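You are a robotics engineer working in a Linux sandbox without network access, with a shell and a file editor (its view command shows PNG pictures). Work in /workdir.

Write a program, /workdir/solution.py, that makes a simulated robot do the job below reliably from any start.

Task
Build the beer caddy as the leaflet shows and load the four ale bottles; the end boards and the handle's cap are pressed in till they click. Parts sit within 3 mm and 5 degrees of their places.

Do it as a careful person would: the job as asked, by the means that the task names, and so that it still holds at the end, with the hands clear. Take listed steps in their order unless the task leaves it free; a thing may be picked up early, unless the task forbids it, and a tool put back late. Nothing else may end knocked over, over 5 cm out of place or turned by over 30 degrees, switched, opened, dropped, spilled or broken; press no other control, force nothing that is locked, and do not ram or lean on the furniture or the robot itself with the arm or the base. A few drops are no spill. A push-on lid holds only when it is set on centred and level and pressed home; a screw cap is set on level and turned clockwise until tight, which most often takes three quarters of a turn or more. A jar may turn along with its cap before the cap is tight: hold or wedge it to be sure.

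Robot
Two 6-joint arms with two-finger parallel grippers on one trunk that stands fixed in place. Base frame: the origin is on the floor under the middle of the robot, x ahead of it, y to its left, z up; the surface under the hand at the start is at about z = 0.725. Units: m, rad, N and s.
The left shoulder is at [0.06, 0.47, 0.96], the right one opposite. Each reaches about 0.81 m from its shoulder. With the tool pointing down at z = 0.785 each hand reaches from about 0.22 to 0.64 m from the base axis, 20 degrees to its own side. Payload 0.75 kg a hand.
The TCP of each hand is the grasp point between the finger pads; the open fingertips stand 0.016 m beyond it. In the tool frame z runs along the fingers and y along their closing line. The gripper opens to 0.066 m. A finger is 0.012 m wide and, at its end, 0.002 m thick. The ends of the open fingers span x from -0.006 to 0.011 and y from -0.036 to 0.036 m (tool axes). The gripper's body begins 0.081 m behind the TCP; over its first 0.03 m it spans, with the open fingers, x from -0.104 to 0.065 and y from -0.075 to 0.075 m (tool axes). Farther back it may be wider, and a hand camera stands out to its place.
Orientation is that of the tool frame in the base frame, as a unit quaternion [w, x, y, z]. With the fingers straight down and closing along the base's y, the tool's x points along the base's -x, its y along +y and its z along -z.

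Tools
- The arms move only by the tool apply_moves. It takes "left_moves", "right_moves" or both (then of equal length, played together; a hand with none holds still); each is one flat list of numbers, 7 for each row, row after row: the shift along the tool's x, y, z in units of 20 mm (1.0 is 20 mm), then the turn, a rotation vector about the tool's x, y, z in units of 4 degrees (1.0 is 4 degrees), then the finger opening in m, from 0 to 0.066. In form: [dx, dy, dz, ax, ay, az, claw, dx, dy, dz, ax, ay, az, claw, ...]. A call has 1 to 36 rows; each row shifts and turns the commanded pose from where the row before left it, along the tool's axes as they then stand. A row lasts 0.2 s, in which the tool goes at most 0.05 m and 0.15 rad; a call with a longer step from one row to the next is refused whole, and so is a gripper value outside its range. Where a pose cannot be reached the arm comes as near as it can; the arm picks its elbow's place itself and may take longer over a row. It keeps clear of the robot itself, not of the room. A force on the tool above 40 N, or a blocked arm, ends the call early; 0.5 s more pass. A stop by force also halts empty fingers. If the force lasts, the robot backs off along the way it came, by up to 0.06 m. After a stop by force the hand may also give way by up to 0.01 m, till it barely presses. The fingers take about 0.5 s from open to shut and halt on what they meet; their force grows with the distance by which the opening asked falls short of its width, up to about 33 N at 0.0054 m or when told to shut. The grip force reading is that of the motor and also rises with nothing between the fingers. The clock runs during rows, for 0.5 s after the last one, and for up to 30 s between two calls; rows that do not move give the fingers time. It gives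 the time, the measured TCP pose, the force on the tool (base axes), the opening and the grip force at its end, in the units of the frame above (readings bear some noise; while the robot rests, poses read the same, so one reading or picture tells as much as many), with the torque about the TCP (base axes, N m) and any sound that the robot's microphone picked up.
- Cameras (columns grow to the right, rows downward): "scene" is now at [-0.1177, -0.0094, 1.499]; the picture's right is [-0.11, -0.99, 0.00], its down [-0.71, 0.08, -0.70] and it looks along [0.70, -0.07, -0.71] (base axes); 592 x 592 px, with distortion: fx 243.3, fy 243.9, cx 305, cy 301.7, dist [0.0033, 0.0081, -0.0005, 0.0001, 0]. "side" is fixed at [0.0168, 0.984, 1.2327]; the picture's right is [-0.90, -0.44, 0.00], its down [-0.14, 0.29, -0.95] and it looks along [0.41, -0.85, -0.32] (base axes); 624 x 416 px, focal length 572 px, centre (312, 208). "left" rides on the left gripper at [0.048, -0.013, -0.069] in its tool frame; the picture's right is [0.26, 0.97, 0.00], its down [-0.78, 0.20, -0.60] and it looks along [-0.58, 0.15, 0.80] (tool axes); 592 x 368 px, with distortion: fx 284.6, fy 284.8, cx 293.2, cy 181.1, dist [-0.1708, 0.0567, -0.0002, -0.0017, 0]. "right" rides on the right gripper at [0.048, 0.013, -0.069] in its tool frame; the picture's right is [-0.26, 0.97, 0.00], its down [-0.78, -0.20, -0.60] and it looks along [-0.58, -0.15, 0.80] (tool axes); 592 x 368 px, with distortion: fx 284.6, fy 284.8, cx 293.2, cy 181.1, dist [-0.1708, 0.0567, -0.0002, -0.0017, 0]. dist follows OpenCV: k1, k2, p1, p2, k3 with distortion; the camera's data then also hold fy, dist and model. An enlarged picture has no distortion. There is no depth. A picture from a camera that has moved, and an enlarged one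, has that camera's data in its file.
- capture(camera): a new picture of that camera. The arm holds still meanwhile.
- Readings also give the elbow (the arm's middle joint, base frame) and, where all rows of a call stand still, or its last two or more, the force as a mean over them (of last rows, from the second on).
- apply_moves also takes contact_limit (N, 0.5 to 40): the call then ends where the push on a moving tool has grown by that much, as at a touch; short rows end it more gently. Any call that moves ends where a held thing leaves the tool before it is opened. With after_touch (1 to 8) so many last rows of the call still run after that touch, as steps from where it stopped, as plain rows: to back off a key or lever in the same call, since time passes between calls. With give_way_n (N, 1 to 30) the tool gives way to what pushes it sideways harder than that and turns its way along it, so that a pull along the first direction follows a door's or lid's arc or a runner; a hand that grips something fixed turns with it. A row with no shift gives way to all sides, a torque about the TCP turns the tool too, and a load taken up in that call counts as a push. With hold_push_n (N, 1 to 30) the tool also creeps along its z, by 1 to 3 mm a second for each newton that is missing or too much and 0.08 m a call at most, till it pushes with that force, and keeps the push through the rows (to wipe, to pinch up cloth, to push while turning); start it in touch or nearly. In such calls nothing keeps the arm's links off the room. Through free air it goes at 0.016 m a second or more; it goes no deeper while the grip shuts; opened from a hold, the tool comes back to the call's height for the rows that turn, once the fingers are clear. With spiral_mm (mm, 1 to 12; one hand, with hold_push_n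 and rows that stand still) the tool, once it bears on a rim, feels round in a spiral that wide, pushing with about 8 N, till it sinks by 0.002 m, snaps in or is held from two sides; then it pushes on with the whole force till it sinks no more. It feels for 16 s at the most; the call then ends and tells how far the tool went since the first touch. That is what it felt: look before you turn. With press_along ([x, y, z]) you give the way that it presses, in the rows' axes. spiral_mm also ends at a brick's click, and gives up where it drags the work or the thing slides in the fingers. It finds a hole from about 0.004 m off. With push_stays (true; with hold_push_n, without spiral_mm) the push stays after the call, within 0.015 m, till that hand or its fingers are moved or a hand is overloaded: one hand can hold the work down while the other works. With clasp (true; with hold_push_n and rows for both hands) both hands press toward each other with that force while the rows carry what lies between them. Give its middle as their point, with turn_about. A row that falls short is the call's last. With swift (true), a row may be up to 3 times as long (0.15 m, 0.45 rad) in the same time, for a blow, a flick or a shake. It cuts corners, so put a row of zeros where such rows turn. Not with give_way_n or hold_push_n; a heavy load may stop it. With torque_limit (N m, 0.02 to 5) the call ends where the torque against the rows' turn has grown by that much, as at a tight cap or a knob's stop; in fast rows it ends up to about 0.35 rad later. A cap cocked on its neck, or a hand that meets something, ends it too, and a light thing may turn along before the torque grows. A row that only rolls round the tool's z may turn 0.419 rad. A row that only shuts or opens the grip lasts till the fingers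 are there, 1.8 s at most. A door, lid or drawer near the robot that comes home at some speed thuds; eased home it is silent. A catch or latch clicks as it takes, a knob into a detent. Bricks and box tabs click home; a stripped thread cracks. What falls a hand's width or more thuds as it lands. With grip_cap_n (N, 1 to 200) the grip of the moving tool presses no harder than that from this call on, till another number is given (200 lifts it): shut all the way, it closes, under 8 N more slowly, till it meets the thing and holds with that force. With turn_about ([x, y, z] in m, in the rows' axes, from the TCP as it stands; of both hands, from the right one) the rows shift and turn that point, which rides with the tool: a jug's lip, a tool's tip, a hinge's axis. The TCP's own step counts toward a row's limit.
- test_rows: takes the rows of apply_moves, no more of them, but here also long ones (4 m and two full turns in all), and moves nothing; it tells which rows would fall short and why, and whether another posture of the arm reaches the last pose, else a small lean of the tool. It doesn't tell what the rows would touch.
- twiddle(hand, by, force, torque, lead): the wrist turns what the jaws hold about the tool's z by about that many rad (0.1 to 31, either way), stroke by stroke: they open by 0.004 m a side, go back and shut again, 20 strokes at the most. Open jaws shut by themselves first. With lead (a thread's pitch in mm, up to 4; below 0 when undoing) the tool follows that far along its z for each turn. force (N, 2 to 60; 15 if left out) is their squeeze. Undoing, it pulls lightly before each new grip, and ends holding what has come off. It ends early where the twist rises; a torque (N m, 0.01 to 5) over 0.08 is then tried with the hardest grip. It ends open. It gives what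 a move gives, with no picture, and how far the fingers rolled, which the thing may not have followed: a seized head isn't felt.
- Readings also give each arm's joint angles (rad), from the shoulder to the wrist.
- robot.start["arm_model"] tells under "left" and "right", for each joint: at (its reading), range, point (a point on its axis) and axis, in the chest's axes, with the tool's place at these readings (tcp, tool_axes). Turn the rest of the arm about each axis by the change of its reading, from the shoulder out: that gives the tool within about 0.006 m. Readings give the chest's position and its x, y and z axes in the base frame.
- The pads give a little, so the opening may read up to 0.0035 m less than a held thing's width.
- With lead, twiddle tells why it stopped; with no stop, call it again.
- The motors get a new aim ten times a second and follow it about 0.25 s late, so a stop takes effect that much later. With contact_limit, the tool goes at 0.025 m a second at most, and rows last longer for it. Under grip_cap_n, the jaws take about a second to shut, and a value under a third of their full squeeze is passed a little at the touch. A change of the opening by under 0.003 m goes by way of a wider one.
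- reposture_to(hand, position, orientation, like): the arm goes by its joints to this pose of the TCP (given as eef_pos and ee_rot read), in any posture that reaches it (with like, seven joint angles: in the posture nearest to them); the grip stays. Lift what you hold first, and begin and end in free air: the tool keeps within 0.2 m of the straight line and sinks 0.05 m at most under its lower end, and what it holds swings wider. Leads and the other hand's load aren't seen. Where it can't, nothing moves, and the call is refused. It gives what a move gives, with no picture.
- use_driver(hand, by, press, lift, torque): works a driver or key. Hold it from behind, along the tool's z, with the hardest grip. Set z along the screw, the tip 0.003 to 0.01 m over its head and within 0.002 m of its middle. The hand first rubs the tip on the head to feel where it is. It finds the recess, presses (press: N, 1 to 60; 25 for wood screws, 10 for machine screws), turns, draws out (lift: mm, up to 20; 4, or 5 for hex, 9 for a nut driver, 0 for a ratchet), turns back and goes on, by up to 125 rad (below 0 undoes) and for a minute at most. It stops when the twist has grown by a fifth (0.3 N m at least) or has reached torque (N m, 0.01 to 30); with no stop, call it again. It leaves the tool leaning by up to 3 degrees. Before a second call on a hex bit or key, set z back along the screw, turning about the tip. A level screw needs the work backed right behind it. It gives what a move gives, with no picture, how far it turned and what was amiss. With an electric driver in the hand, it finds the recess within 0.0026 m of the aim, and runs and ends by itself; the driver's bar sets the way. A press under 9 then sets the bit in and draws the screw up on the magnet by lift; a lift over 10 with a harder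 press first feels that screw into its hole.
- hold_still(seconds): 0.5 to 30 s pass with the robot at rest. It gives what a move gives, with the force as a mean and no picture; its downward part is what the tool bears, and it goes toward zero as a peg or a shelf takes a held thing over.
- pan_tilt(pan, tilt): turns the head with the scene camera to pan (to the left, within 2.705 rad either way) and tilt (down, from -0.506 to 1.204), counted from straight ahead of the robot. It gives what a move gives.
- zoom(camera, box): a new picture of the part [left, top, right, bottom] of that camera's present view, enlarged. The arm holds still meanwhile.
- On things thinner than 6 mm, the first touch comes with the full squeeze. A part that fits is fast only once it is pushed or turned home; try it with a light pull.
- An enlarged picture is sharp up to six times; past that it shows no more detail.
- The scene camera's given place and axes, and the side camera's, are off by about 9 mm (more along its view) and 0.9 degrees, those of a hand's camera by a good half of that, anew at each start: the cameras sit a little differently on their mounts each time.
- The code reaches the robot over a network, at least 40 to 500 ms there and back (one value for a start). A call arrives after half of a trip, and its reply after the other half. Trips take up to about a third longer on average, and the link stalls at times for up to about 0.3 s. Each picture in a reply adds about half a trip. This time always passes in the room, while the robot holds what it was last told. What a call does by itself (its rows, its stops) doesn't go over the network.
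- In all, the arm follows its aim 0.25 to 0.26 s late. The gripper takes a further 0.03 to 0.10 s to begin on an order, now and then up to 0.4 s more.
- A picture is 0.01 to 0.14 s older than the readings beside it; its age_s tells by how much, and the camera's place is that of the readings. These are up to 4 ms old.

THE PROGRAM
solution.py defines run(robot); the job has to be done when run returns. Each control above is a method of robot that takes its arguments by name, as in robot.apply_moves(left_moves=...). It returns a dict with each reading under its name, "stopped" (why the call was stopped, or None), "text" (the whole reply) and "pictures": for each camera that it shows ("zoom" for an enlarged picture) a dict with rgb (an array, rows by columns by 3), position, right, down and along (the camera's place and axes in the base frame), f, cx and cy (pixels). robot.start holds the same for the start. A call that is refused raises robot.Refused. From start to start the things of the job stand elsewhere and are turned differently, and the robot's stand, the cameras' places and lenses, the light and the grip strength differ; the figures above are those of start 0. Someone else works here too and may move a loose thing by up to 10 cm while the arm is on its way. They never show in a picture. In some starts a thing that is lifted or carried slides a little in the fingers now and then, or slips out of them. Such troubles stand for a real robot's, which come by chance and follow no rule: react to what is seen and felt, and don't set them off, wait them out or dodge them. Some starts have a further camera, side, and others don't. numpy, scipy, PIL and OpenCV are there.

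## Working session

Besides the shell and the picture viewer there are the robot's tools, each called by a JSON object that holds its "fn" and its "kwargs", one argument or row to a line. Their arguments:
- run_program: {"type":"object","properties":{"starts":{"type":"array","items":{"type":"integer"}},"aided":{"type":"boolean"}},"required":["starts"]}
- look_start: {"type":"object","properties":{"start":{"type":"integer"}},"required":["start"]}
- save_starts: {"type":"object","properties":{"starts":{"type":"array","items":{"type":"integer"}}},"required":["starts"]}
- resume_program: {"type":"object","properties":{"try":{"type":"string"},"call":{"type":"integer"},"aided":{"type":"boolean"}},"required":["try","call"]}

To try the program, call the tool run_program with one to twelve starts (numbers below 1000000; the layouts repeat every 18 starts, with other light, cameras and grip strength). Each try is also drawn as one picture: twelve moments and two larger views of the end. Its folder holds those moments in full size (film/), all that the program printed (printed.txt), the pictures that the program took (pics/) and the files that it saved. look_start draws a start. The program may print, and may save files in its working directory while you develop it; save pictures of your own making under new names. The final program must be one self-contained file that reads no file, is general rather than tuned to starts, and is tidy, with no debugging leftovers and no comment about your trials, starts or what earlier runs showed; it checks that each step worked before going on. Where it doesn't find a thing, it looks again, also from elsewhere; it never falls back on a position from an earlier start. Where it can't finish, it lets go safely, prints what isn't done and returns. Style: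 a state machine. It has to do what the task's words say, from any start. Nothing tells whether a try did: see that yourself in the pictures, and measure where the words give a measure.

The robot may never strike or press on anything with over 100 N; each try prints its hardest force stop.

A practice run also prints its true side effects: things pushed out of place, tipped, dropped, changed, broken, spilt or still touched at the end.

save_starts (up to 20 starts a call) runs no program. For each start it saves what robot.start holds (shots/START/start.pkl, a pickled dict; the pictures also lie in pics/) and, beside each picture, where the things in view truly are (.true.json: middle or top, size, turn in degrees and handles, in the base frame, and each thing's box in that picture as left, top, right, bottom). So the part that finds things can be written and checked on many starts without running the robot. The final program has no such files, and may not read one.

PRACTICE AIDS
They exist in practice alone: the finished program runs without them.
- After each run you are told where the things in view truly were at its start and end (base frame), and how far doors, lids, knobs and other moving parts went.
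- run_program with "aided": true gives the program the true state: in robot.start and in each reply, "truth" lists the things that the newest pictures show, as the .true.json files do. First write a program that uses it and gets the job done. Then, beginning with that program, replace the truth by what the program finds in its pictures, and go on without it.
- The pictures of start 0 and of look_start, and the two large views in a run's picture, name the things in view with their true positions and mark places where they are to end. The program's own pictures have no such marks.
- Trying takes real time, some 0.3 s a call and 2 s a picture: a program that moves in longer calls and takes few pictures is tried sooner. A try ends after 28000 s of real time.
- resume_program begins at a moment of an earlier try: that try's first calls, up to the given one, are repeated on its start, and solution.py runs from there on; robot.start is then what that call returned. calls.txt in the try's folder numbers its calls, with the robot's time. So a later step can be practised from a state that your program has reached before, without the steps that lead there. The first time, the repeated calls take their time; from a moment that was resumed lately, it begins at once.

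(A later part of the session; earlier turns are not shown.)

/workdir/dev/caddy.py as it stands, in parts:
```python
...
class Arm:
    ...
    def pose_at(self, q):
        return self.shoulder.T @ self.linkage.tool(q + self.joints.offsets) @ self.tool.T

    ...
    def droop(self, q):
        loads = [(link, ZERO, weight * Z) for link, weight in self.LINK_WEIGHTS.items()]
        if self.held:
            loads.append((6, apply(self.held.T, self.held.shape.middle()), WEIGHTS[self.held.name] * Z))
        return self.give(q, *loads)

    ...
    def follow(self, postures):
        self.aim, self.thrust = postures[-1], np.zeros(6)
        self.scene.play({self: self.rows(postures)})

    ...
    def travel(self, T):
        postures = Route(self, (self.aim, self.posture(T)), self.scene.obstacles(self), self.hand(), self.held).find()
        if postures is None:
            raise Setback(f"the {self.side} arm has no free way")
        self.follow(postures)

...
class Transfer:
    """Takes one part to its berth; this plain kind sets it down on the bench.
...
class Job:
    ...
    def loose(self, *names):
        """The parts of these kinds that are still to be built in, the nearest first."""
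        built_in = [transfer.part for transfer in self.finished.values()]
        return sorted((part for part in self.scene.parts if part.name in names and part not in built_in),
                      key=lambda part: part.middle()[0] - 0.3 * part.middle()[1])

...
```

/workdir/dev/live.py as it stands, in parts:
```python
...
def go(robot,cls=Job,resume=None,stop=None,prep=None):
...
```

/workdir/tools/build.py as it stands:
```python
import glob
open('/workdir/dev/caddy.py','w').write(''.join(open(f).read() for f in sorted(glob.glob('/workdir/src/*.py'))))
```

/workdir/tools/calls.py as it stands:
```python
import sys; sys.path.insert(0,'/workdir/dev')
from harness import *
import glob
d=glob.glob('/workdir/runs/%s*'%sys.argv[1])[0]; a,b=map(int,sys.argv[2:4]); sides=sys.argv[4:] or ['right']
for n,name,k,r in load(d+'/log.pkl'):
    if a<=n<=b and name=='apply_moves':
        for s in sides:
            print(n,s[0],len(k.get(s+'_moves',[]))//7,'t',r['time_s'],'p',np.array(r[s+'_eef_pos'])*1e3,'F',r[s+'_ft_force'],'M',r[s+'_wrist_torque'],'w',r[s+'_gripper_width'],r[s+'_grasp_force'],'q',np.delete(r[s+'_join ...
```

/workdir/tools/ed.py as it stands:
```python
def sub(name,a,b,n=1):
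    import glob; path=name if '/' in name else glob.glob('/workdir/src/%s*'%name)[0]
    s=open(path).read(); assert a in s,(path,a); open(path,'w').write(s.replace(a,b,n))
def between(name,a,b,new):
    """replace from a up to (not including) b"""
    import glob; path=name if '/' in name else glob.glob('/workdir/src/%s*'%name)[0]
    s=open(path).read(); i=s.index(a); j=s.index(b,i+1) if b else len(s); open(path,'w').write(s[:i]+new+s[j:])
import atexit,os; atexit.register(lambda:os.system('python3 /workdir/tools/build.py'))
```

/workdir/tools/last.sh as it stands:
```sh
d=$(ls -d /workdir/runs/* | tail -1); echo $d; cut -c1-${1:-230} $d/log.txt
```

```bash
cd /workdir; sh tools/last.sh 150; python3 tools/calls.py 026 0 99 | cut -c1-100
```

```text
/workdir/runs/026_start16
up slow 40 110.4 want [0.85 0.66] err mrad [  0.  62. -13.  -2.  11.   2.] z 0.954
stay 41 112.1 want [0.85 0.66] err mrad [ 0. 61. -7. -0.  2.  0.] z 0.954
   !! call 42 t 113.8 stopped in row 5 (right hand): the arm was blocked; the commanded pose is now the measured one {'stops so far': 1, 'stopped in r
stopped in row 5 (right hand): the arm was blocked; the commanded pose is now the measured one
in 16 42 113.8 want [0.6  0.86] err mrad [   0.  311. -172.   -3.   12.    1.] z 0.937
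   !! call 43 t 115.2 stopped in row 4 (right hand): the arm was blocked; the commanded pose is now the measured one {'stops so far': 2, 'stopped in r
stopped in row 4 (right hand): the arm was blocked; the commanded pose is now the measured one
stay 43 115.2 want [0.6  0.86] err mrad [  -0.  300. -112.    3.  -19.   -1.] z 0.923
   !! call 44 t 117.9 None {'stops so far': 2}
out 44 117.9 want [0.85 0.66] err mrad [  1.   2.   1.  -6. -19.   3.] z 0.994
   !! call 45 t 119.5 stopped in row 5 (right hand): the arm was blocked; the commanded pose is now the measured one {'stops so far': 3, 'stopped in r
stopped in row 5 (right hand): the arm was blocked; the commanded pose is now the measured one
in 8 45 119.5 want [0.6  0.86] err mrad [   1.  260. -122.   -7.  -15.    2.] z 0.955
   !! call 46 t 120.9 stopped in row 4 (right hand): the arm was blocked; the commanded pose is now the measured one {'stops so far': 4, 'stopped in r
stopped in row 4 (right hand): the arm was blocked; the commanded pose is now the measured one
stay 46 120.9 want [0.6  0.86] err mrad [ -0. 263. -46.   6. -39.   1.] z 0.923
   !! call 47 t 123.7 None {'stops so far': 4}
out 47 123.7 want [0.85 0.66] err mrad [ -0.  -0. -26.  -0.  13.   1.] z 1.003
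   !! call 48 t 125.2 stopped in row 4 (right hand): the arm was blocked; the commanded pose is now the measured one {'stops so far': 5, 'stopped in r
stopped in row 4 (right hand): the arm was blocked; the commanded pose is now the measured one
in 4 48 125.2 want [0.6  0.86] err mrad [  1. 251. -94.  -8.  -2.   3.] z 0.947
   !! call 49 t 126.7 stopped in row 4 (right hand): the arm was blocked; the commanded pose is now the measured one {'stops so far': 6, 'stopped in r
stopped in row 4 (right hand): the arm was blocked; the commanded pose is now the measured one
stay 49 126.7 want [0.6  0.86] err mrad [  1. 252. -53.  -6.   2.   4.] z 0.929
   !! call 50 t 129.4 None {'stops so far': 6}
out 50 129.4 want [0.85 0.66] err mrad [  0. -13.  -4.   3. -13.   3.] z 1.007
   !! call 51 t 130.7 stopped in row 2 (right hand): the arm was blocked; the commanded pose is now the measured one {'stops so far': 7, 'stopped in r
stopped in row 2 (right hand): the arm was blocked; the commanded pose is now the measured one
in 2 51 130.7 want [0.6  0.86] err mrad [  0. 238. -35.   5. -33.   3.] z 0.935
   !! call 52 t 132.2 stopped in row 4 (right hand): the arm was blocked; the commanded pose is now the measured one {'stops so far': 8, 'stopped in r
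stopped in row 4 (right hand): the arm was blocked; the commanded pose is now the measured one
stay 52 132.2 want [0.6  0.86] err mrad [  0. 237. -31.   8. -21.   0.] z 0.932
   !! call 53 t 134.9 None {'stops so far': 8}
out 53 134.9 want [0.85 0.66] err mrad [  0. -27. -18.   3.  -3.   4.] z 1.022
CARRY call 53 t 135 cpu 1 aside bottle 
END CARRY call 53 t 135 cpu 1 finished 0
40 r 10 t 110.4 p [370.8 165.  953.5] F [5.8, 10.9, -5.3] M [-0.01, 0.08, 0.02] w 0.0267 25.6 q [1.1
41 r 5 t 112.1 p [370.8 165.7 953.7] F [5.8, 13.5, -5.1] M [-0.06, 0.01, 0.03] w 0.0267 25.5 q [1.11
42 r 16 t 113.8 p [368.1 159.4 936.8] F [-2.7, -5.9, -4.9] M [0.04, 0.01, 0.03] w 0.0267 25.8 q [ 1.
43 r 5 t 115.2 p [365.7 154.9 923.3] F [-2.7, -5.4, -2.3] M [-0.07, -0.06, 0.0] w 0.0267 25.8 q [1.1
44 r 10 t 117.9 p [371.8 166.4 994.4] F [0.5, 0.4, -6.5] M [0.01, -0.01, -0.03] w 0.0267 26.0 q [ 1.
45 r 8 t 119.5 p [367.1 156.4 954.9] F [-2.7, -5.0, -6.3] M [0.02, 0.05, 0.01] w 0.0267 25.7 q [ 1.1
46 r 5 t 120.9 p [361.7 148.3 923.2] F [-0.3, -0.5, 0.1] M [-0.08, -0.01, -0.03] w 0.0267 26.5 q [1.
47 r 10 t 123.7 p [ 371.2  165.1 1003.4] F [1.3, 2.5, -5.0] M [-0.09, 0.05, -0.04] w 0.0267 26.2 q [
48 r 4 t 125.2 p [364.3 150.4 947. ] F [0.3, -0.2, -5.6] M [0.05, -0.01, 0.0] w 0.0267 26.4 q [ 1.11
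49 r 5 t 126.7 p [360.5 143.7 928.9] F [-2.6, -4.4, -4.6] M [0.06, 0.0, 0.0] w 0.0267 26.1 q [1.11 0
50 r 10 t 129.4 p [ 370.5  166.1 1006.6] F [-0.6, -0.2, -6.2] M [0.0, 0.0, 0.01] w 0.0267 26.0 q [1.
51 r 2 t 130.7 p [360.5 146.4 934.9] F [-1.7, -3.5, -5.3] M [0.09, -0.02, -0.01] w 0.0267 26.2 q [1.
52 r 5 t 132.2 p [359.1 144.4 932.4] F [-0.4, -3.5, -4.1] M [0.05, -0.03, 0.01] w 0.0267 25.6 q [1.1
53 r 10 t 134.9 p [ 370.3  165.5 1021.7] F [-2.3, -3.9, -5.3] M [-0.02, 0.05, -0.04] w 0.0267 26.4 q
```

```bash
cd /workdir/tools; python3 - <<'EOF'
from ed import *
sub('k','0.0613','0.063',2)
EOF
cd ..; cat > solution.py <<'EOF'
import sys; sys.path.insert(0,'/workdir/dev')
from live import *
class E(Aided):
    def choose(J):
        b=J.loose('bottle')[0]; J.transfer=Transfer(J.scene,None,b,None,b.T); return State.LOCATE
    def carry(J):
        a=J.scene.right; D=[]
        def mv(ps):
            try: a.follow(ps)
            except Setback as e: print(e)
            return ((a.q-ps[-1])*1e3).round()
        for r in (.45,.55,.6,.64,.68,.72):
            T=a.pose_at(a.aim); z=T[:3,2]; T[:3,:3]=rot(Z*(1.08-np.arctan2(z[1],z[0])))@T[:3,:3]; T[:3,3]=(.06+r*np.cos(1.08),-.47+r*np.sin(1.08),1.02)
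            a.travel(T); q=a.aim.copy(); tau=a.droop(q)*a.STIFFNESS; e0=((a.q-q)*1e3).round()
            e1=mv([*(q+a.SHIVER)]); up=q+[0,-.06,0,0,0,0]
            e2=mv([up]); e3=mv([up]*4); mv(list(np.linspace(up,q,5))); up=q+[0,0,-.08,0,0,0]; e4=mv([up]);e5=mv([up]*4); e6=mv(list(np.linspace(up,q,5)))
            print('R',r,'q',q[[1,2,4]],'tau',tau[[1,2,4]],'arrive',e0[1:3],'shiver',e1[[1,2,4]],'sh step',e2[1],e3[1],'el step',e4[2],e5[2])
        return State.DONE
def run(robot): go(robot,E)
EOF
```

```text
(no output)
```

{"fn": "run_program", "kwargs": {
  "starts": [0,18,36,13],
  "aided": true
}}

```text
start 0: the program ran to its end; ended at 0 s after 0 calls; force stops 0; side effects: none; picture: runs/027_start0/film.png
truly, at the start (base frame, m): caddy base middle [0.505, -0.047, 0.736], turned -89.0 degrees; caddy slat middle [0.455, 0.195, 0.753], turned -89.0 degrees; caddy slat middle [0.5, 0.195, 0.753], turned -89.0 degrees; caddy handle middle [0.401, 0.188, 0.751], turned 1.0 degrees; ale bottle middle [0.435, -0.204, 0.828], turned -90.0 degrees; ale bottle middle [0.455, -0.314, 0.828], turned -164.0 degrees; ale bottle middle [0.539, -0.2, 0.828], turned -94.0 degrees; ale bottle middle [0.582, -0.294, 0.828], turned -174.0 degrees; caddy end board middle [0.547, 0.196, 0.837], turned 1.0 degrees; caddy end board middle [0.597, 0.196, 0.837], turned 1.0 degrees; handle end cap middle [0.367, -0.261, 0.734], turned 41.0 degrees; mill hopper middle [0.44, -0.425, 0.752], turned -90.0 degrees; mill spindle middle [0.565, -0.43, 0.791], turned -90.0 degrees; spindle rest middle [0.565, -0.43, 0.733], turned -90.0 degrees; parts rack middle [0.495, 0.195, 0.745], turned -89.0 degrees; mill drawer middle [0.428, -0.52, 0.746], turned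 -90.0 degrees
truly, at the end (base frame, m): caddy base middle [0.505, -0.047, 0.736], turned -89.0 degrees; caddy slat middle [0.455, 0.195, 0.753], turned -89.0 degrees; caddy slat middle [0.5, 0.195, 0.753], turned -89.0 degrees; caddy handle middle [0.401, 0.188, 0.751], turned 1.0 degrees; ale bottle middle [0.435, -0.204, 0.828], turned -90.0 degrees; ale bottle middle [0.455, -0.314, 0.828], turned -164.0 degrees; ale bottle middle [0.539, -0.2, 0.828], turned -94.0 degrees; ale bottle middle [0.582, -0.294, 0.828], turned -174.0 degrees; caddy end board middle [0.547, 0.196, 0.837], turned 1.0 degrees; caddy end board middle [0.597, 0.196, 0.837], turned 1.0 degrees; handle end cap middle [0.367, -0.261, 0.734], turned 41.0 degrees; mill hopper middle [0.44, -0.425, 0.752], turned -90.0 degrees; mill spindle middle [0.565, -0.43, 0.791], turned -90.0 degrees; spindle rest middle [0.565, -0.43, 0.733], turned -90.0 degrees; parts rack middle [0.495, 0.195, 0.745], turned -89.0 degrees; mill drawer middle [0.428, -0.52, 0.746], turned -90.0 degrees
Traceback (most recent call last):
  File "/workdir/dev/live.py", line 53, in go
    pickle.dump(J,open('state_%d.pkl'%R.n,'wb'))
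    ~~~~~~~~~~~^^^^^^^^^^^^^^^^^^^^^^^^^^^^^^^^^
_pickle.PicklingError: Can't pickle <class '<run_path>.E'>: import of module '<run_path>' failed
SURVEY 0

start 18: the program ran to its end; ended at 0 s after 0 calls; force stops 0; side effects: none; picture: runs/027_start18/film.png
truly, at the start (base frame, m): caddy base middle [0.505, -0.047, 0.736], turned -89.0 degrees; caddy slat middle [0.455, 0.195, 0.753], turned -89.0 degrees; caddy slat middle [0.5, 0.195, 0.753], turned -89.0 degrees; caddy handle middle [0.4, 0.189, 0.751], turned 1.0 degrees; ale bottle middle [0.435, -0.204, 0.828], turned -90.0 degrees; ale bottle middle [0.455, -0.314, 0.828], turned -164.0 degrees; ale bottle middle [0.539, -0.199, 0.828], turned -94.0 degrees; ale bottle middle [0.583, -0.294, 0.828], turned -174.0 degrees; caddy end board middle [0.547, 0.196, 0.837], turned 1.0 degrees; caddy end board middle [0.597, 0.197, 0.837], turned 1.0 degrees; handle end cap middle [0.367, -0.261, 0.734], turned 41.0 degrees; mill hopper middle [0.44, -0.425, 0.752], turned -90.0 degrees; parts rack middle [0.495, 0.195, 0.745], turned -89.0 degrees; mill spindle middle [0.565, -0.43, 0.791], turned -90.0 degrees; spindle rest middle [0.565, -0.43, 0.733], turned -90.0 degrees; whole butter stick middle [0.39, 0.4, 0.747], turned -90.0 degrees
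truly, at the end (base frame, m): caddy base middle [0.505, -0.047, 0.736], turned -89.0 degrees; caddy slat middle [0.455, 0.195, 0.753], turned -89.0 degrees; caddy slat middle [0.5, 0.195, 0.753], turned -89.0 degrees; caddy handle middle [0.4, 0.189, 0.751], turned 1.0 degrees; ale bottle middle [0.435, -0.204, 0.828], turned -90.0 degrees; ale bottle middle [0.455, -0.314, 0.828], turned -164.0 degrees; ale bottle middle [0.539, -0.199, 0.828], turned -94.0 degrees; ale bottle middle [0.583, -0.294, 0.828], turned -174.0 degrees; caddy end board middle [0.547, 0.196, 0.837], turned 1.0 degrees; caddy end board middle [0.597, 0.197, 0.837], turned 1.0 degrees; handle end cap middle [0.367, -0.261, 0.734], turned 41.0 degrees; mill hopper middle [0.44, -0.425, 0.752], turned -90.0 degrees; parts rack middle [0.495, 0.195, 0.745], turned -89.0 degrees; mill spindle middle [0.565, -0.43, 0.791], turned -90.0 degrees; spindle rest middle [0.565, -0.43, 0.733], turned -90.0 degrees; whole butter stick middle [0.39, 0.4, 0.747], turned -90.0 degrees
Traceback (most recent call last):
  File "/workdir/dev/live.py", line 53, in go
    pickle.dump(J,open('state_%d.pkl'%R.n,'wb'))
    ~~~~~~~~~~~^^^^^^^^^^^^^^^^^^^^^^^^^^^^^^^^^
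_pickle.PicklingError: Can't pickle <class '<run_path>.E'>: import of module '<run_path>' failed
SURVEY 0

start 36: the program ran to its end; ended at 0 s after 0 calls; force stops 0; side effects: none; picture: runs/027_start36/film.png
truly, at the start (base frame, m): caddy base middle [0.505, -0.047, 0.736], turned -89.0 degrees; caddy slat middle [0.455, 0.195, 0.753], turned -89.0 degrees; caddy slat middle [0.5, 0.195, 0.753], turned -89.0 degrees; caddy handle middle [0.401, 0.188, 0.751], turned 1.0 degrees; ale bottle middle [0.435, -0.204, 0.828], turned -90.0 degrees; ale bottle middle [0.455, -0.314, 0.828], turned -164.0 degrees; ale bottle middle [0.539, -0.2, 0.828], turned -94.0 degrees; ale bottle middle [0.582, -0.294, 0.828], turned -174.0 degrees; caddy end board middle [0.547, 0.196, 0.837], turned 1.0 degrees; caddy end board middle [0.597, 0.196, 0.837], turned 1.0 degrees; handle end cap middle [0.367, -0.261, 0.734], turned 41.0 degrees; parts rack middle [0.495, 0.195, 0.745], turned -89.0 degrees; whole butter stick middle [0.39, 0.4, 0.747], turned -90.0 degrees; butter board middle [0.39, 0.445, 0.728], turned -90.0 degrees; microwave dish middle [0.49, 0.445, 0.748], turned -90.0 degrees; leaflet middle [0.726, -0.018, 0.83], turned -88.0 degrees
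truly, at the end (base frame, m): caddy base middle [0.505, -0.047, 0.736], turned -89.0 degrees; caddy slat middle [0.455, 0.195, 0.753], turned -89.0 degrees; caddy slat middle [0.5, 0.195, 0.753], turned -89.0 degrees; caddy handle middle [0.401, 0.188, 0.751], turned 1.0 degrees; ale bottle middle [0.435, -0.204, 0.828], turned -90.0 degrees; ale bottle middle [0.455, -0.314, 0.828], turned -164.0 degrees; ale bottle middle [0.539, -0.2, 0.828], turned -94.0 degrees; ale bottle middle [0.582, -0.294, 0.828], turned -174.0 degrees; caddy end board middle [0.547, 0.196, 0.837], turned 1.0 degrees; caddy end board middle [0.597, 0.196, 0.837], turned 1.0 degrees; handle end cap middle [0.367, -0.261, 0.734], turned 41.0 degrees; parts rack middle [0.495, 0.195, 0.745], turned -89.0 degrees; whole butter stick middle [0.39, 0.4, 0.747], turned -90.0 degrees; butter board middle [0.39, 0.445, 0.728], turned -90.0 degrees; microwave dish middle [0.49, 0.445, 0.748], turned -90.0 degrees; leaflet middle [0.726, -0.018, 0.83], turned -88.0 degrees
Traceback (most recent call last):
  File "/workdir/dev/live.py", line 53, in go
    pickle.dump(J,open('state_%d.pkl'%R.n,'wb'))
    ~~~~~~~~~~~^^^^^^^^^^^^^^^^^^^^^^^^^^^^^^^^^
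_pickle.PicklingError: Can't pickle <class '<run_path>.E'>: import of module '<run_path>' failed
SURVEY 0

start 13: the program ran to its end; ended at 0 s after 0 calls; force stops 0; side effects: none; picture: runs/027_start13/film.png
truly, at the start (base frame, m): caddy base middle [0.483, -0.089, 0.736], turned -91.0 degrees; caddy slat middle [0.447, 0.15, 0.753], turned -90.0 degrees; caddy slat middle [0.492, 0.15, 0.753], turned -90.0 degrees; caddy handle middle [0.392, 0.145, 0.751], turned 0.0 degrees; ale bottle middle [0.46, -0.273, 0.828], turned -5.0 degrees; ale bottle middle [0.438, -0.362, 0.828], turned -123.0 degrees; ale bottle middle [0.564, -0.258, 0.828], turned -57.0 degrees; ale bottle middle [0.61, -0.396, 0.828], turned -89.0 degrees; caddy end board middle [0.539, 0.15, 0.837], turned 0.0 degrees; caddy end board middle [0.589, 0.15, 0.837], turned 0.0 degrees; handle end cap middle [0.341, -0.033, 0.734], turned -72.0 degrees; mill hopper middle [0.44, -0.475, 0.752], turned -90.0 degrees; mill spindle middle [0.565, -0.48, 0.791], turned -90.0 degrees; spindle rest middle [0.565, -0.48, 0.733], turned -90.0 degrees; steel mixing bowl middle [0.8, -0.27, 1.112], turned 90.0 degrees; mill drawer middle [0.428, -0.57, 0.746], turned -90.0 degrees
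truly, at the end (base frame, m): caddy base middle [0.483, -0.089, 0.736], turned -91.0 degrees; caddy slat middle [0.447, 0.15, 0.753], turned -90.0 degrees; caddy slat middle [0.492, 0.15, 0.753], turned -90.0 degrees; caddy handle middle [0.392, 0.145, 0.751], turned 0.0 degrees; ale bottle middle [0.46, -0.273, 0.828], turned -5.0 degrees; ale bottle middle [0.438, -0.362, 0.828], turned -123.0 degrees; ale bottle middle [0.564, -0.258, 0.828], turned -57.0 degrees; ale bottle middle [0.61, -0.396, 0.828], turned -89.0 degrees; caddy end board middle [0.539, 0.15, 0.837], turned 0.0 degrees; caddy end board middle [0.589, 0.15, 0.837], turned 0.0 degrees; handle end cap middle [0.341, -0.033, 0.734], turned -72.0 degrees; mill hopper middle [0.44, -0.475, 0.752], turned -90.0 degrees; mill spindle middle [0.565, -0.48, 0.791], turned -90.0 degrees; spindle rest middle [0.565, -0.48, 0.733], turned -90.0 degrees; steel mixing bowl middle [0.8, -0.27, 1.112], turned 90.0 degrees; mill drawer middle [0.428, -0.57, 0.746], turned -90.0 degrees
Traceback (most recent call last):
  File "/workdir/dev/live.py", line 53, in go
    pickle.dump(J,open('state_%d.pkl'%R.n,'wb'))
    ~~~~~~~~~~~^^^^^^^^^^^^^^^^^^^^^^^^^^^^^^^^^
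_pickle.PicklingError: Can't pickle <class '<run_path>.E'>: import of module '<run_path>' failed
SURVEY 0
```

```bash
cd /workdir; for d in runs/027*; do echo $d; grep -E '^R |!!|: |grip' $d/log.txt | cut -c1-170; done
```

```text
runs/027_start0
_pickle.PicklingError: Can't pickle <class '<run_path>.E'>: import of module '<run_path>' failed
runs/027_start13
_pickle.PicklingError: Can't pickle <class '<run_path>.E'>: import of module '<run_path>' failed
runs/027_start18
_pickle.PicklingError: Can't pickle <class '<run_path>.E'>: import of module '<run_path>' failed
runs/027_start36
_pickle.PicklingError: Can't pickle <class '<run_path>.E'>: import of module '<run_path>' failed
```

```bash
cd /workdir; sed -i 's/^def run(robot): go(robot,E)/Aided.choose,Aided.carry=E.choose,E.carry\ndef run(robot): go(robot,Aided)/' solution.py
```

```text
(no output)
```

{"fn": "run_program", "kwargs": {
  "starts": [0,18,13],
  "aided": true
}}

```text
start 0: the program ran to its end; ended at 170 s after 82 calls; force stops 0; side effects: ale is still touched; picture: runs/028_start0/film.png
truly, at the start (base frame, m): caddy base middle [0.505, -0.047, 0.736], turned -89.0 degrees; caddy slat middle [0.455, 0.195, 0.753], turned -89.0 degrees; caddy slat middle [0.5, 0.195, 0.753], turned -89.0 degrees; caddy handle middle [0.401, 0.188, 0.751], turned 1.0 degrees; ale bottle middle [0.435, -0.204, 0.828], turned -90.0 degrees; ale bottle middle [0.455, -0.314, 0.828], turned -164.0 degrees; ale bottle middle [0.539, -0.2, 0.828], turned -94.0 degrees; ale bottle middle [0.582, -0.294, 0.828], turned -174.0 degrees; caddy end board middle [0.547, 0.196, 0.837], turned 1.0 degrees; caddy end board middle [0.597, 0.196, 0.837], turned 1.0 degrees; handle end cap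 middle [0.367, -0.261, 0.734], turned 41.0 degrees; mill hopper middle [0.44, -0.425, 0.752], turned -90.0 degrees; mill spindle middle [0.565, -0.43, 0.791], turned -90.0 degrees; spindle rest middle [0.565, -0.43, 0.733], turned -90.0 degrees; parts rack middle [0.495, 0.195, 0.745], turned -89.0 degrees; mill drawer middle [0.428, -0.52, 0.746], turned -90.0 degrees
truly, at the end (base frame, m): caddy base middle [0.505, -0.047, 0.736], turned -89.0 degrees; caddy slat middle [0.455, 0.195, 0.753], turned -89.0 degrees; caddy slat middle [0.5, 0.195, 0.753], turned -89.0 degrees; caddy handle middle [0.401, 0.188, 0.751], turned 1.0 degrees; ale bottle middle [0.356, 0.082, 0.907], turned -73.0 degrees; ale bottle middle [0.455, -0.314, 0.828], turned -164.0 degrees; ale bottle middle [0.539, -0.2, 0.828], turned -94.0 degrees; ale bottle middle [0.582, -0.294, 0.828], turned -174.0 degrees; caddy end board middle [0.547, 0.196, 0.837], turned 1.0 degrees; caddy end board middle [0.597, 0.196, 0.837], turned 1.0 degrees; handle end cap middle [0.367, -0.261, 0.734], turned 41.0 degrees; whole butter stick middle [0.39, 0.4, 0.747], turned -90.0 degrees; parts rack middle [0.495, 0.195, 0.745], turned -89.0 degrees; butter board middle [0.39, 0.445, 0.728], turned -90.0 degrees; half butter stick middle [0.39, 0.522, 0.747], turned -90.0 degrees; microwave dish middle [0.49, 0.445, 0.748], turned -90.0 degrees
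DONE 0

start 18: the program ran to its end; ended at 169 s after 83 calls; force stops 0; side effects: ale is still touched; ale does not stay where it was left; picture: runs/028_start18/film.png
truly, at the start (base frame, m): caddy base middle [0.505, -0.047, 0.736], turned -89.0 degrees; caddy slat middle [0.455, 0.195, 0.753], turned -89.0 degrees; caddy slat middle [0.5, 0.195, 0.753], turned -89.0 degrees; caddy handle middle [0.4, 0.189, 0.751], turned 1.0 degrees; ale bottle middle [0.435, -0.204, 0.828], turned -90.0 degrees; ale bottle middle [0.455, -0.314, 0.828], turned -164.0 degrees; ale bottle middle [0.539, -0.199, 0.828], turned -94.0 degrees; ale bottle middle [0.583, -0.294, 0.828], turned -174.0 degrees; caddy end board middle [0.547, 0.196, 0.837], turned 1.0 degrees; caddy end board middle [0.597, 0.197, 0.837], turned 1.0 degrees; handle end cap middle [0.367, -0.261, 0.734], turned 41.0 degrees; mill hopper middle [0.44, -0.425, 0.752], turned -90.0 degrees; parts rack middle [0.495, 0.195, 0.745], turned -89.0 degrees; mill spindle middle [0.565, -0.43, 0.791], turned -90.0 degrees; spindle rest middle [0.565, -0.43, 0.733], turned -90.0 degrees; whole butter stick middle [0.39, 0.4, 0.747], turned -90.0 degrees
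truly, at the end (base frame, m): caddy base middle [0.505, -0.047, 0.736], turned -89.0 degrees; caddy slat middle [0.455, 0.195, 0.753], turned -89.0 degrees; caddy slat middle [0.5, 0.195, 0.753], turned -89.0 degrees; caddy handle middle [0.4, 0.189, 0.751], turned 1.0 degrees; ale bottle middle [0.357, 0.085, 0.948], turned -74.0 degrees; ale bottle middle [0.455, -0.314, 0.828], turned -164.0 degrees; ale bottle middle [0.539, -0.199, 0.828], turned -94.0 degrees; ale bottle middle [0.583, -0.294, 0.828], turned -174.0 degrees; caddy end board middle [0.547, 0.196, 0.837], turned 1.0 degrees; caddy end board middle [0.597, 0.197, 0.837], turned 1.0 degrees; handle end cap middle [0.367, -0.261, 0.734], turned 41.0 degrees; whole butter stick middle [0.39, 0.4, 0.747], turned -90.0 degrees; butter board middle [0.39, 0.445, 0.728], turned -90.0 degrees; half butter stick middle [0.39, 0.522, 0.747], turned -90.0 degrees; microwave dish middle [0.49, 0.445, 0.748], turned -90.0 degrees; parts rack middle [0.495, 0.195, 0.745], turned -89.0 degrees
DONE 0

start 13: the program ran to its end; ended at 159 s after 84 calls; force stops 0; side effects: ale is still touched; picture: runs/028_start13/film.png
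truly, at the start (base frame, m): caddy base middle [0.483, -0.089, 0.736], turned -91.0 degrees; caddy slat middle [0.447, 0.15, 0.753], turned -90.0 degrees; caddy slat middle [0.492, 0.15, 0.753], turned -90.0 degrees; caddy handle middle [0.392, 0.145, 0.751], turned 0.0 degrees; ale bottle middle [0.46, -0.273, 0.828], turned -5.0 degrees; ale bottle middle [0.438, -0.362, 0.828], turned -123.0 degrees; ale bottle middle [0.564, -0.258, 0.828], turned -57.0 degrees; ale bottle middle [0.61, -0.396, 0.828], turned -89.0 degrees; caddy end board middle [0.539, 0.15, 0.837], turned 0.0 degrees; caddy end board middle [0.589, 0.15, 0.837], turned 0.0 degrees; handle end cap middle [0.341, -0.033, 0.734], turned -72.0 degrees; mill hopper middle [0.44, -0.475, 0.752], turned -90.0 degrees; mill spindle middle [0.565, -0.48, 0.791], turned -90.0 degrees; spindle rest middle [0.565, -0.48, 0.733], turned -90.0 degrees; steel mixing bowl middle [0.8, -0.27, 1.112], turned 90.0 degrees; mill drawer middle [0.428, -0.57, 0.746], turned -90.0 degrees
truly, at the end (base frame, m): caddy base middle [0.483, -0.089, 0.736], turned -91.0 degrees; caddy slat middle [0.447, 0.15, 0.753], turned -90.0 degrees; caddy slat middle [0.492, 0.15, 0.753], turned -90.0 degrees; caddy handle middle [0.392, 0.145, 0.751], turned 0.0 degrees; ale bottle middle [0.358, 0.092, 0.924], turned 43.0 degrees; ale bottle middle [0.438, -0.362, 0.828], turned -123.0 degrees; ale bottle middle [0.564, -0.258, 0.828], turned -57.0 degrees; ale bottle middle [0.61, -0.396, 0.828], turned -89.0 degrees; caddy end board middle [0.539, 0.15, 0.837], turned 0.0 degrees; caddy end board middle [0.589, 0.15, 0.837], turned 0.0 degrees; handle end cap middle [0.341, -0.033, 0.734], turned -72.0 degrees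; parts rack middle [0.487, 0.15, 0.745], turned -90.0 degrees; whole butter stick middle [0.39, 0.35, 0.747], turned -90.0 degrees; half butter stick middle [0.39, 0.472, 0.747], turned -90.0 degrees; butter board middle [0.39, 0.395, 0.728], turned -90.0 degrees; microwave dish middle [0.49, 0.395, 0.748], turned -90.0 degrees
DONE 0
```

```bash
cd /workdir; for d in runs/028*; do echo $d; grep -E '^R |!!|: |grip' $d/log.txt | cut -c1-170; done
```

```text
runs/028_start0
   !! call 3 t 6.1 None {'taken': ''}
  grip right 32 0 -> 26.6
R 0.45 q [0.1  1.62 1.1 ] tau [-6.02 -4.3  -0.44] arrive [10.  9.] shiver [ 0.  7. -4.] sh step 11.0 11.0 el step 13.0 12.0
R 0.55 q [0.46 1.09 1.27] tau [-7.92 -4.34 -0.44] arrive [-20.  24.] shiver [ 2. 16. -7.] sh step 17.0 18.0 el step 17.0 18.0
R 0.6 q [0.72 0.64 1.46] tau [-8.92 -4.26 -0.44] arrive [-24.  28.] shiver [-11.  28. -21.] sh step 0.0 4.0 el step 10.0 4.0
R 0.64 q [0.97 0.2  1.65] tau [-9.42 -4.03 -0.44] arrive [-108.  177.] shiver [-61. 124. -63.] sh step -19.0 -22.0 el step 271.0 270.0
R 0.68 q [0.99 0.2  1.63] tau [-9.51 -4.06 -0.44] arrive [-84. 138.] shiver [-80. 159. -76.] sh step -36.0 -32.0 el step 210.0 246.0
R 0.72 q [1.01 0.2  1.61] tau [-9.58 -4.09 -0.44] arrive [-90. 150.] shiver [-48. 103. -49.] sh step -56.0 -56.0 el step 265.0 262.0
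runs/028_start13
   !! call 3 t 6.4 None {'taken': ''}
  grip right 34 0 -> 27.0
R 0.45 q [0.07 1.65 1.05] tau [-5.93 -4.36 -0.5 ] arrive [-12.   5.] shiver [0. 2. 2.] sh step 11.0 11.0 el step 4.0 -2.0
R 0.55 q [0.43 1.14 1.21] tau [-7.83 -4.4  -0.5 ] arrive [-6. -0.] shiver [ 1.  9. -3.] sh step 13.0 13.0 el step 16.0 13.0
R 0.6 q [0.67 0.73 1.38] tau [-8.81 -4.35 -0.5 ] arrive [-21.  11.] shiver [ -2. -19.  10.] sh step 31.0 30.0 el step -1.0 -1.0
   !! call 62 t 131.8 None {'right hand out of reach, approached as far as the arm can': 'row 2 (row 2: the arm is stretched; short by 0.011 m and 0.017 rad)'}
   !! call 64 t 133.4 stopped in row 1 (right hand): the arm was blocked; the commanded pose is now the measured one {'stops so far': 1, 'stopped in row 1 (right hand)': 
stopped in row 1 (right hand): the arm was blocked; the commanded pose is now the measured one
   !! call 65 t 135.0 None {'stops so far': 1}
   !! call 66 t 135.8 None {'stops so far': 1}
   !! call 67 t 137.1 None {'stops so far': 1}
   !! call 68 t 138.8 None {'stops so far': 1}
R 0.64 q [0.96 0.2  1.62] tau [-9.45 -4.07 -0.51] arrive [-62.  97.] shiver [-41.  41. -21.] sh step -19.0 -27.0 el step 134.0 150.0
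   !! call 69 t 140.4 None {'stops so far': 1}
   !! call 70 t 141.8 None {'right hand out of reach, approached as far as the arm can': 'row 4 (row 4: the arm is stretched; short by 0.013 m and 0.017 rad)', 'stops so 
   !! call 71 t 142.6 None {'stops so far': 1}
   !! call 72 t 143.4 stopped in row 1 (right hand): the arm was blocked; the commanded pose is now the measured one {'stops so far': 2, 'stopped in row 1 (right hand)': 
stopped in row 1 (right hand): the arm was blocked; the commanded pose is now the measured one
   !! call 73 t 145.0 None {'stops so far': 2}
   !! call 74 t 145.8 None {'stops so far': 2}
   !! call 75 t 147.2 None {'stops so far': 2}
   !! call 76 t 148.8 None {'stops so far': 2}
R 0.68 q [0.98 0.2  1.6 ] tau [-9.54 -4.11 -0.51] arrive [-73.  65.] shiver [-63.  84. -45.] sh step -44.0 -46.0 el step 224.0 237.0
   !! call 77 t 150.4 None {'stops so far': 2}
   !! call 78 t 151.9 None {'right hand out of reach, approached as far as the arm can': 'row 4 (row 4: the arm is stretched; short by 0.013 m and 0.017 rad)', 'stops so 
   !! call 79 t 152.9 None {'stops so far': 2}
   !! call 80 t 153.7 stopped in row 1 (right hand): the arm was blocked; the commanded pose is now the measured one {'stops so far': 3, 'stopped in row 1 (right hand)': 
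stopped in row 1 (right hand): the arm was blocked; the commanded pose is now the measured one
   !! call 81 t 154.9 stopped in row 4 (right hand): the arm was blocked; the commanded pose is now the measured one {'stops so far': 4, 'stopped in row 4 (right hand)': 
stopped in row 4 (right hand): the arm was blocked; the commanded pose is now the measured one
   !! call 82 t 155.7 None {'stops so far': 4}
   !! call 83 t 157.1 None {'stops so far': 4}
   !! call 84 t 158.9 None {'stops so far': 4}
R 0.72 q [1.01 0.2  1.58] tau [-9.62 -4.14 -0.51] arrive [-95. 114.] shiver [-51.  65. -38.] sh step -8.0 9.0 el step 356.0 203.0
runs/028_start18
   !! call 3 t 6.6 None {'taken': ''}
  grip right 33 0 -> 26.5
R 0.45 q [0.1  1.62 1.1 ] tau [-6.   -4.29 -0.43] arrive [2. 7.] shiver [-4. -1.  4.] sh step 9.0 9.0 el step 6.0 0.0
R 0.55 q [0.46 1.1  1.26] tau [-7.89 -4.33 -0.43] arrive [-16.   7.] shiver [ 2. -9.  6.] sh step 17.0 16.0 el step 19.0 18.0
R 0.6 q [0.71 0.66 1.45] tau [-8.88 -4.25 -0.43] arrive [-15.  -2.] shiver [  6. -14.   6.] sh step 16.0 16.0 el step 7.0 5.0
   !! call 64 t 139.7 None {'right hand out of reach, approached as far as the arm can': 'row 3 (row 3: the arm is stretched; short by 0.008 m and 0.017 rad)'}
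R 0.64 q [0.97 0.19 1.66] tau [-9.41 -4.01 -0.43] arrive [-63.  91.] shiver [-22.  18.  -4.] sh step -9.0 10.0 el step 302.0 311.0
R 0.68 q [1.   0.19 1.63] tau [-9.5  -4.04 -0.43] arrive [-172.  172.] shiver [-131.  126.  -73.] sh step -97.0 -93.0 el step 226.0 256.0
R 0.72 q [1.02 0.19 1.61] tau [-9.57 -4.07 -0.43] arrive [-106.   56.] shiver [-138.  149.  -95.] sh step -129.0 -123.0 el step 268.0 247.0
```

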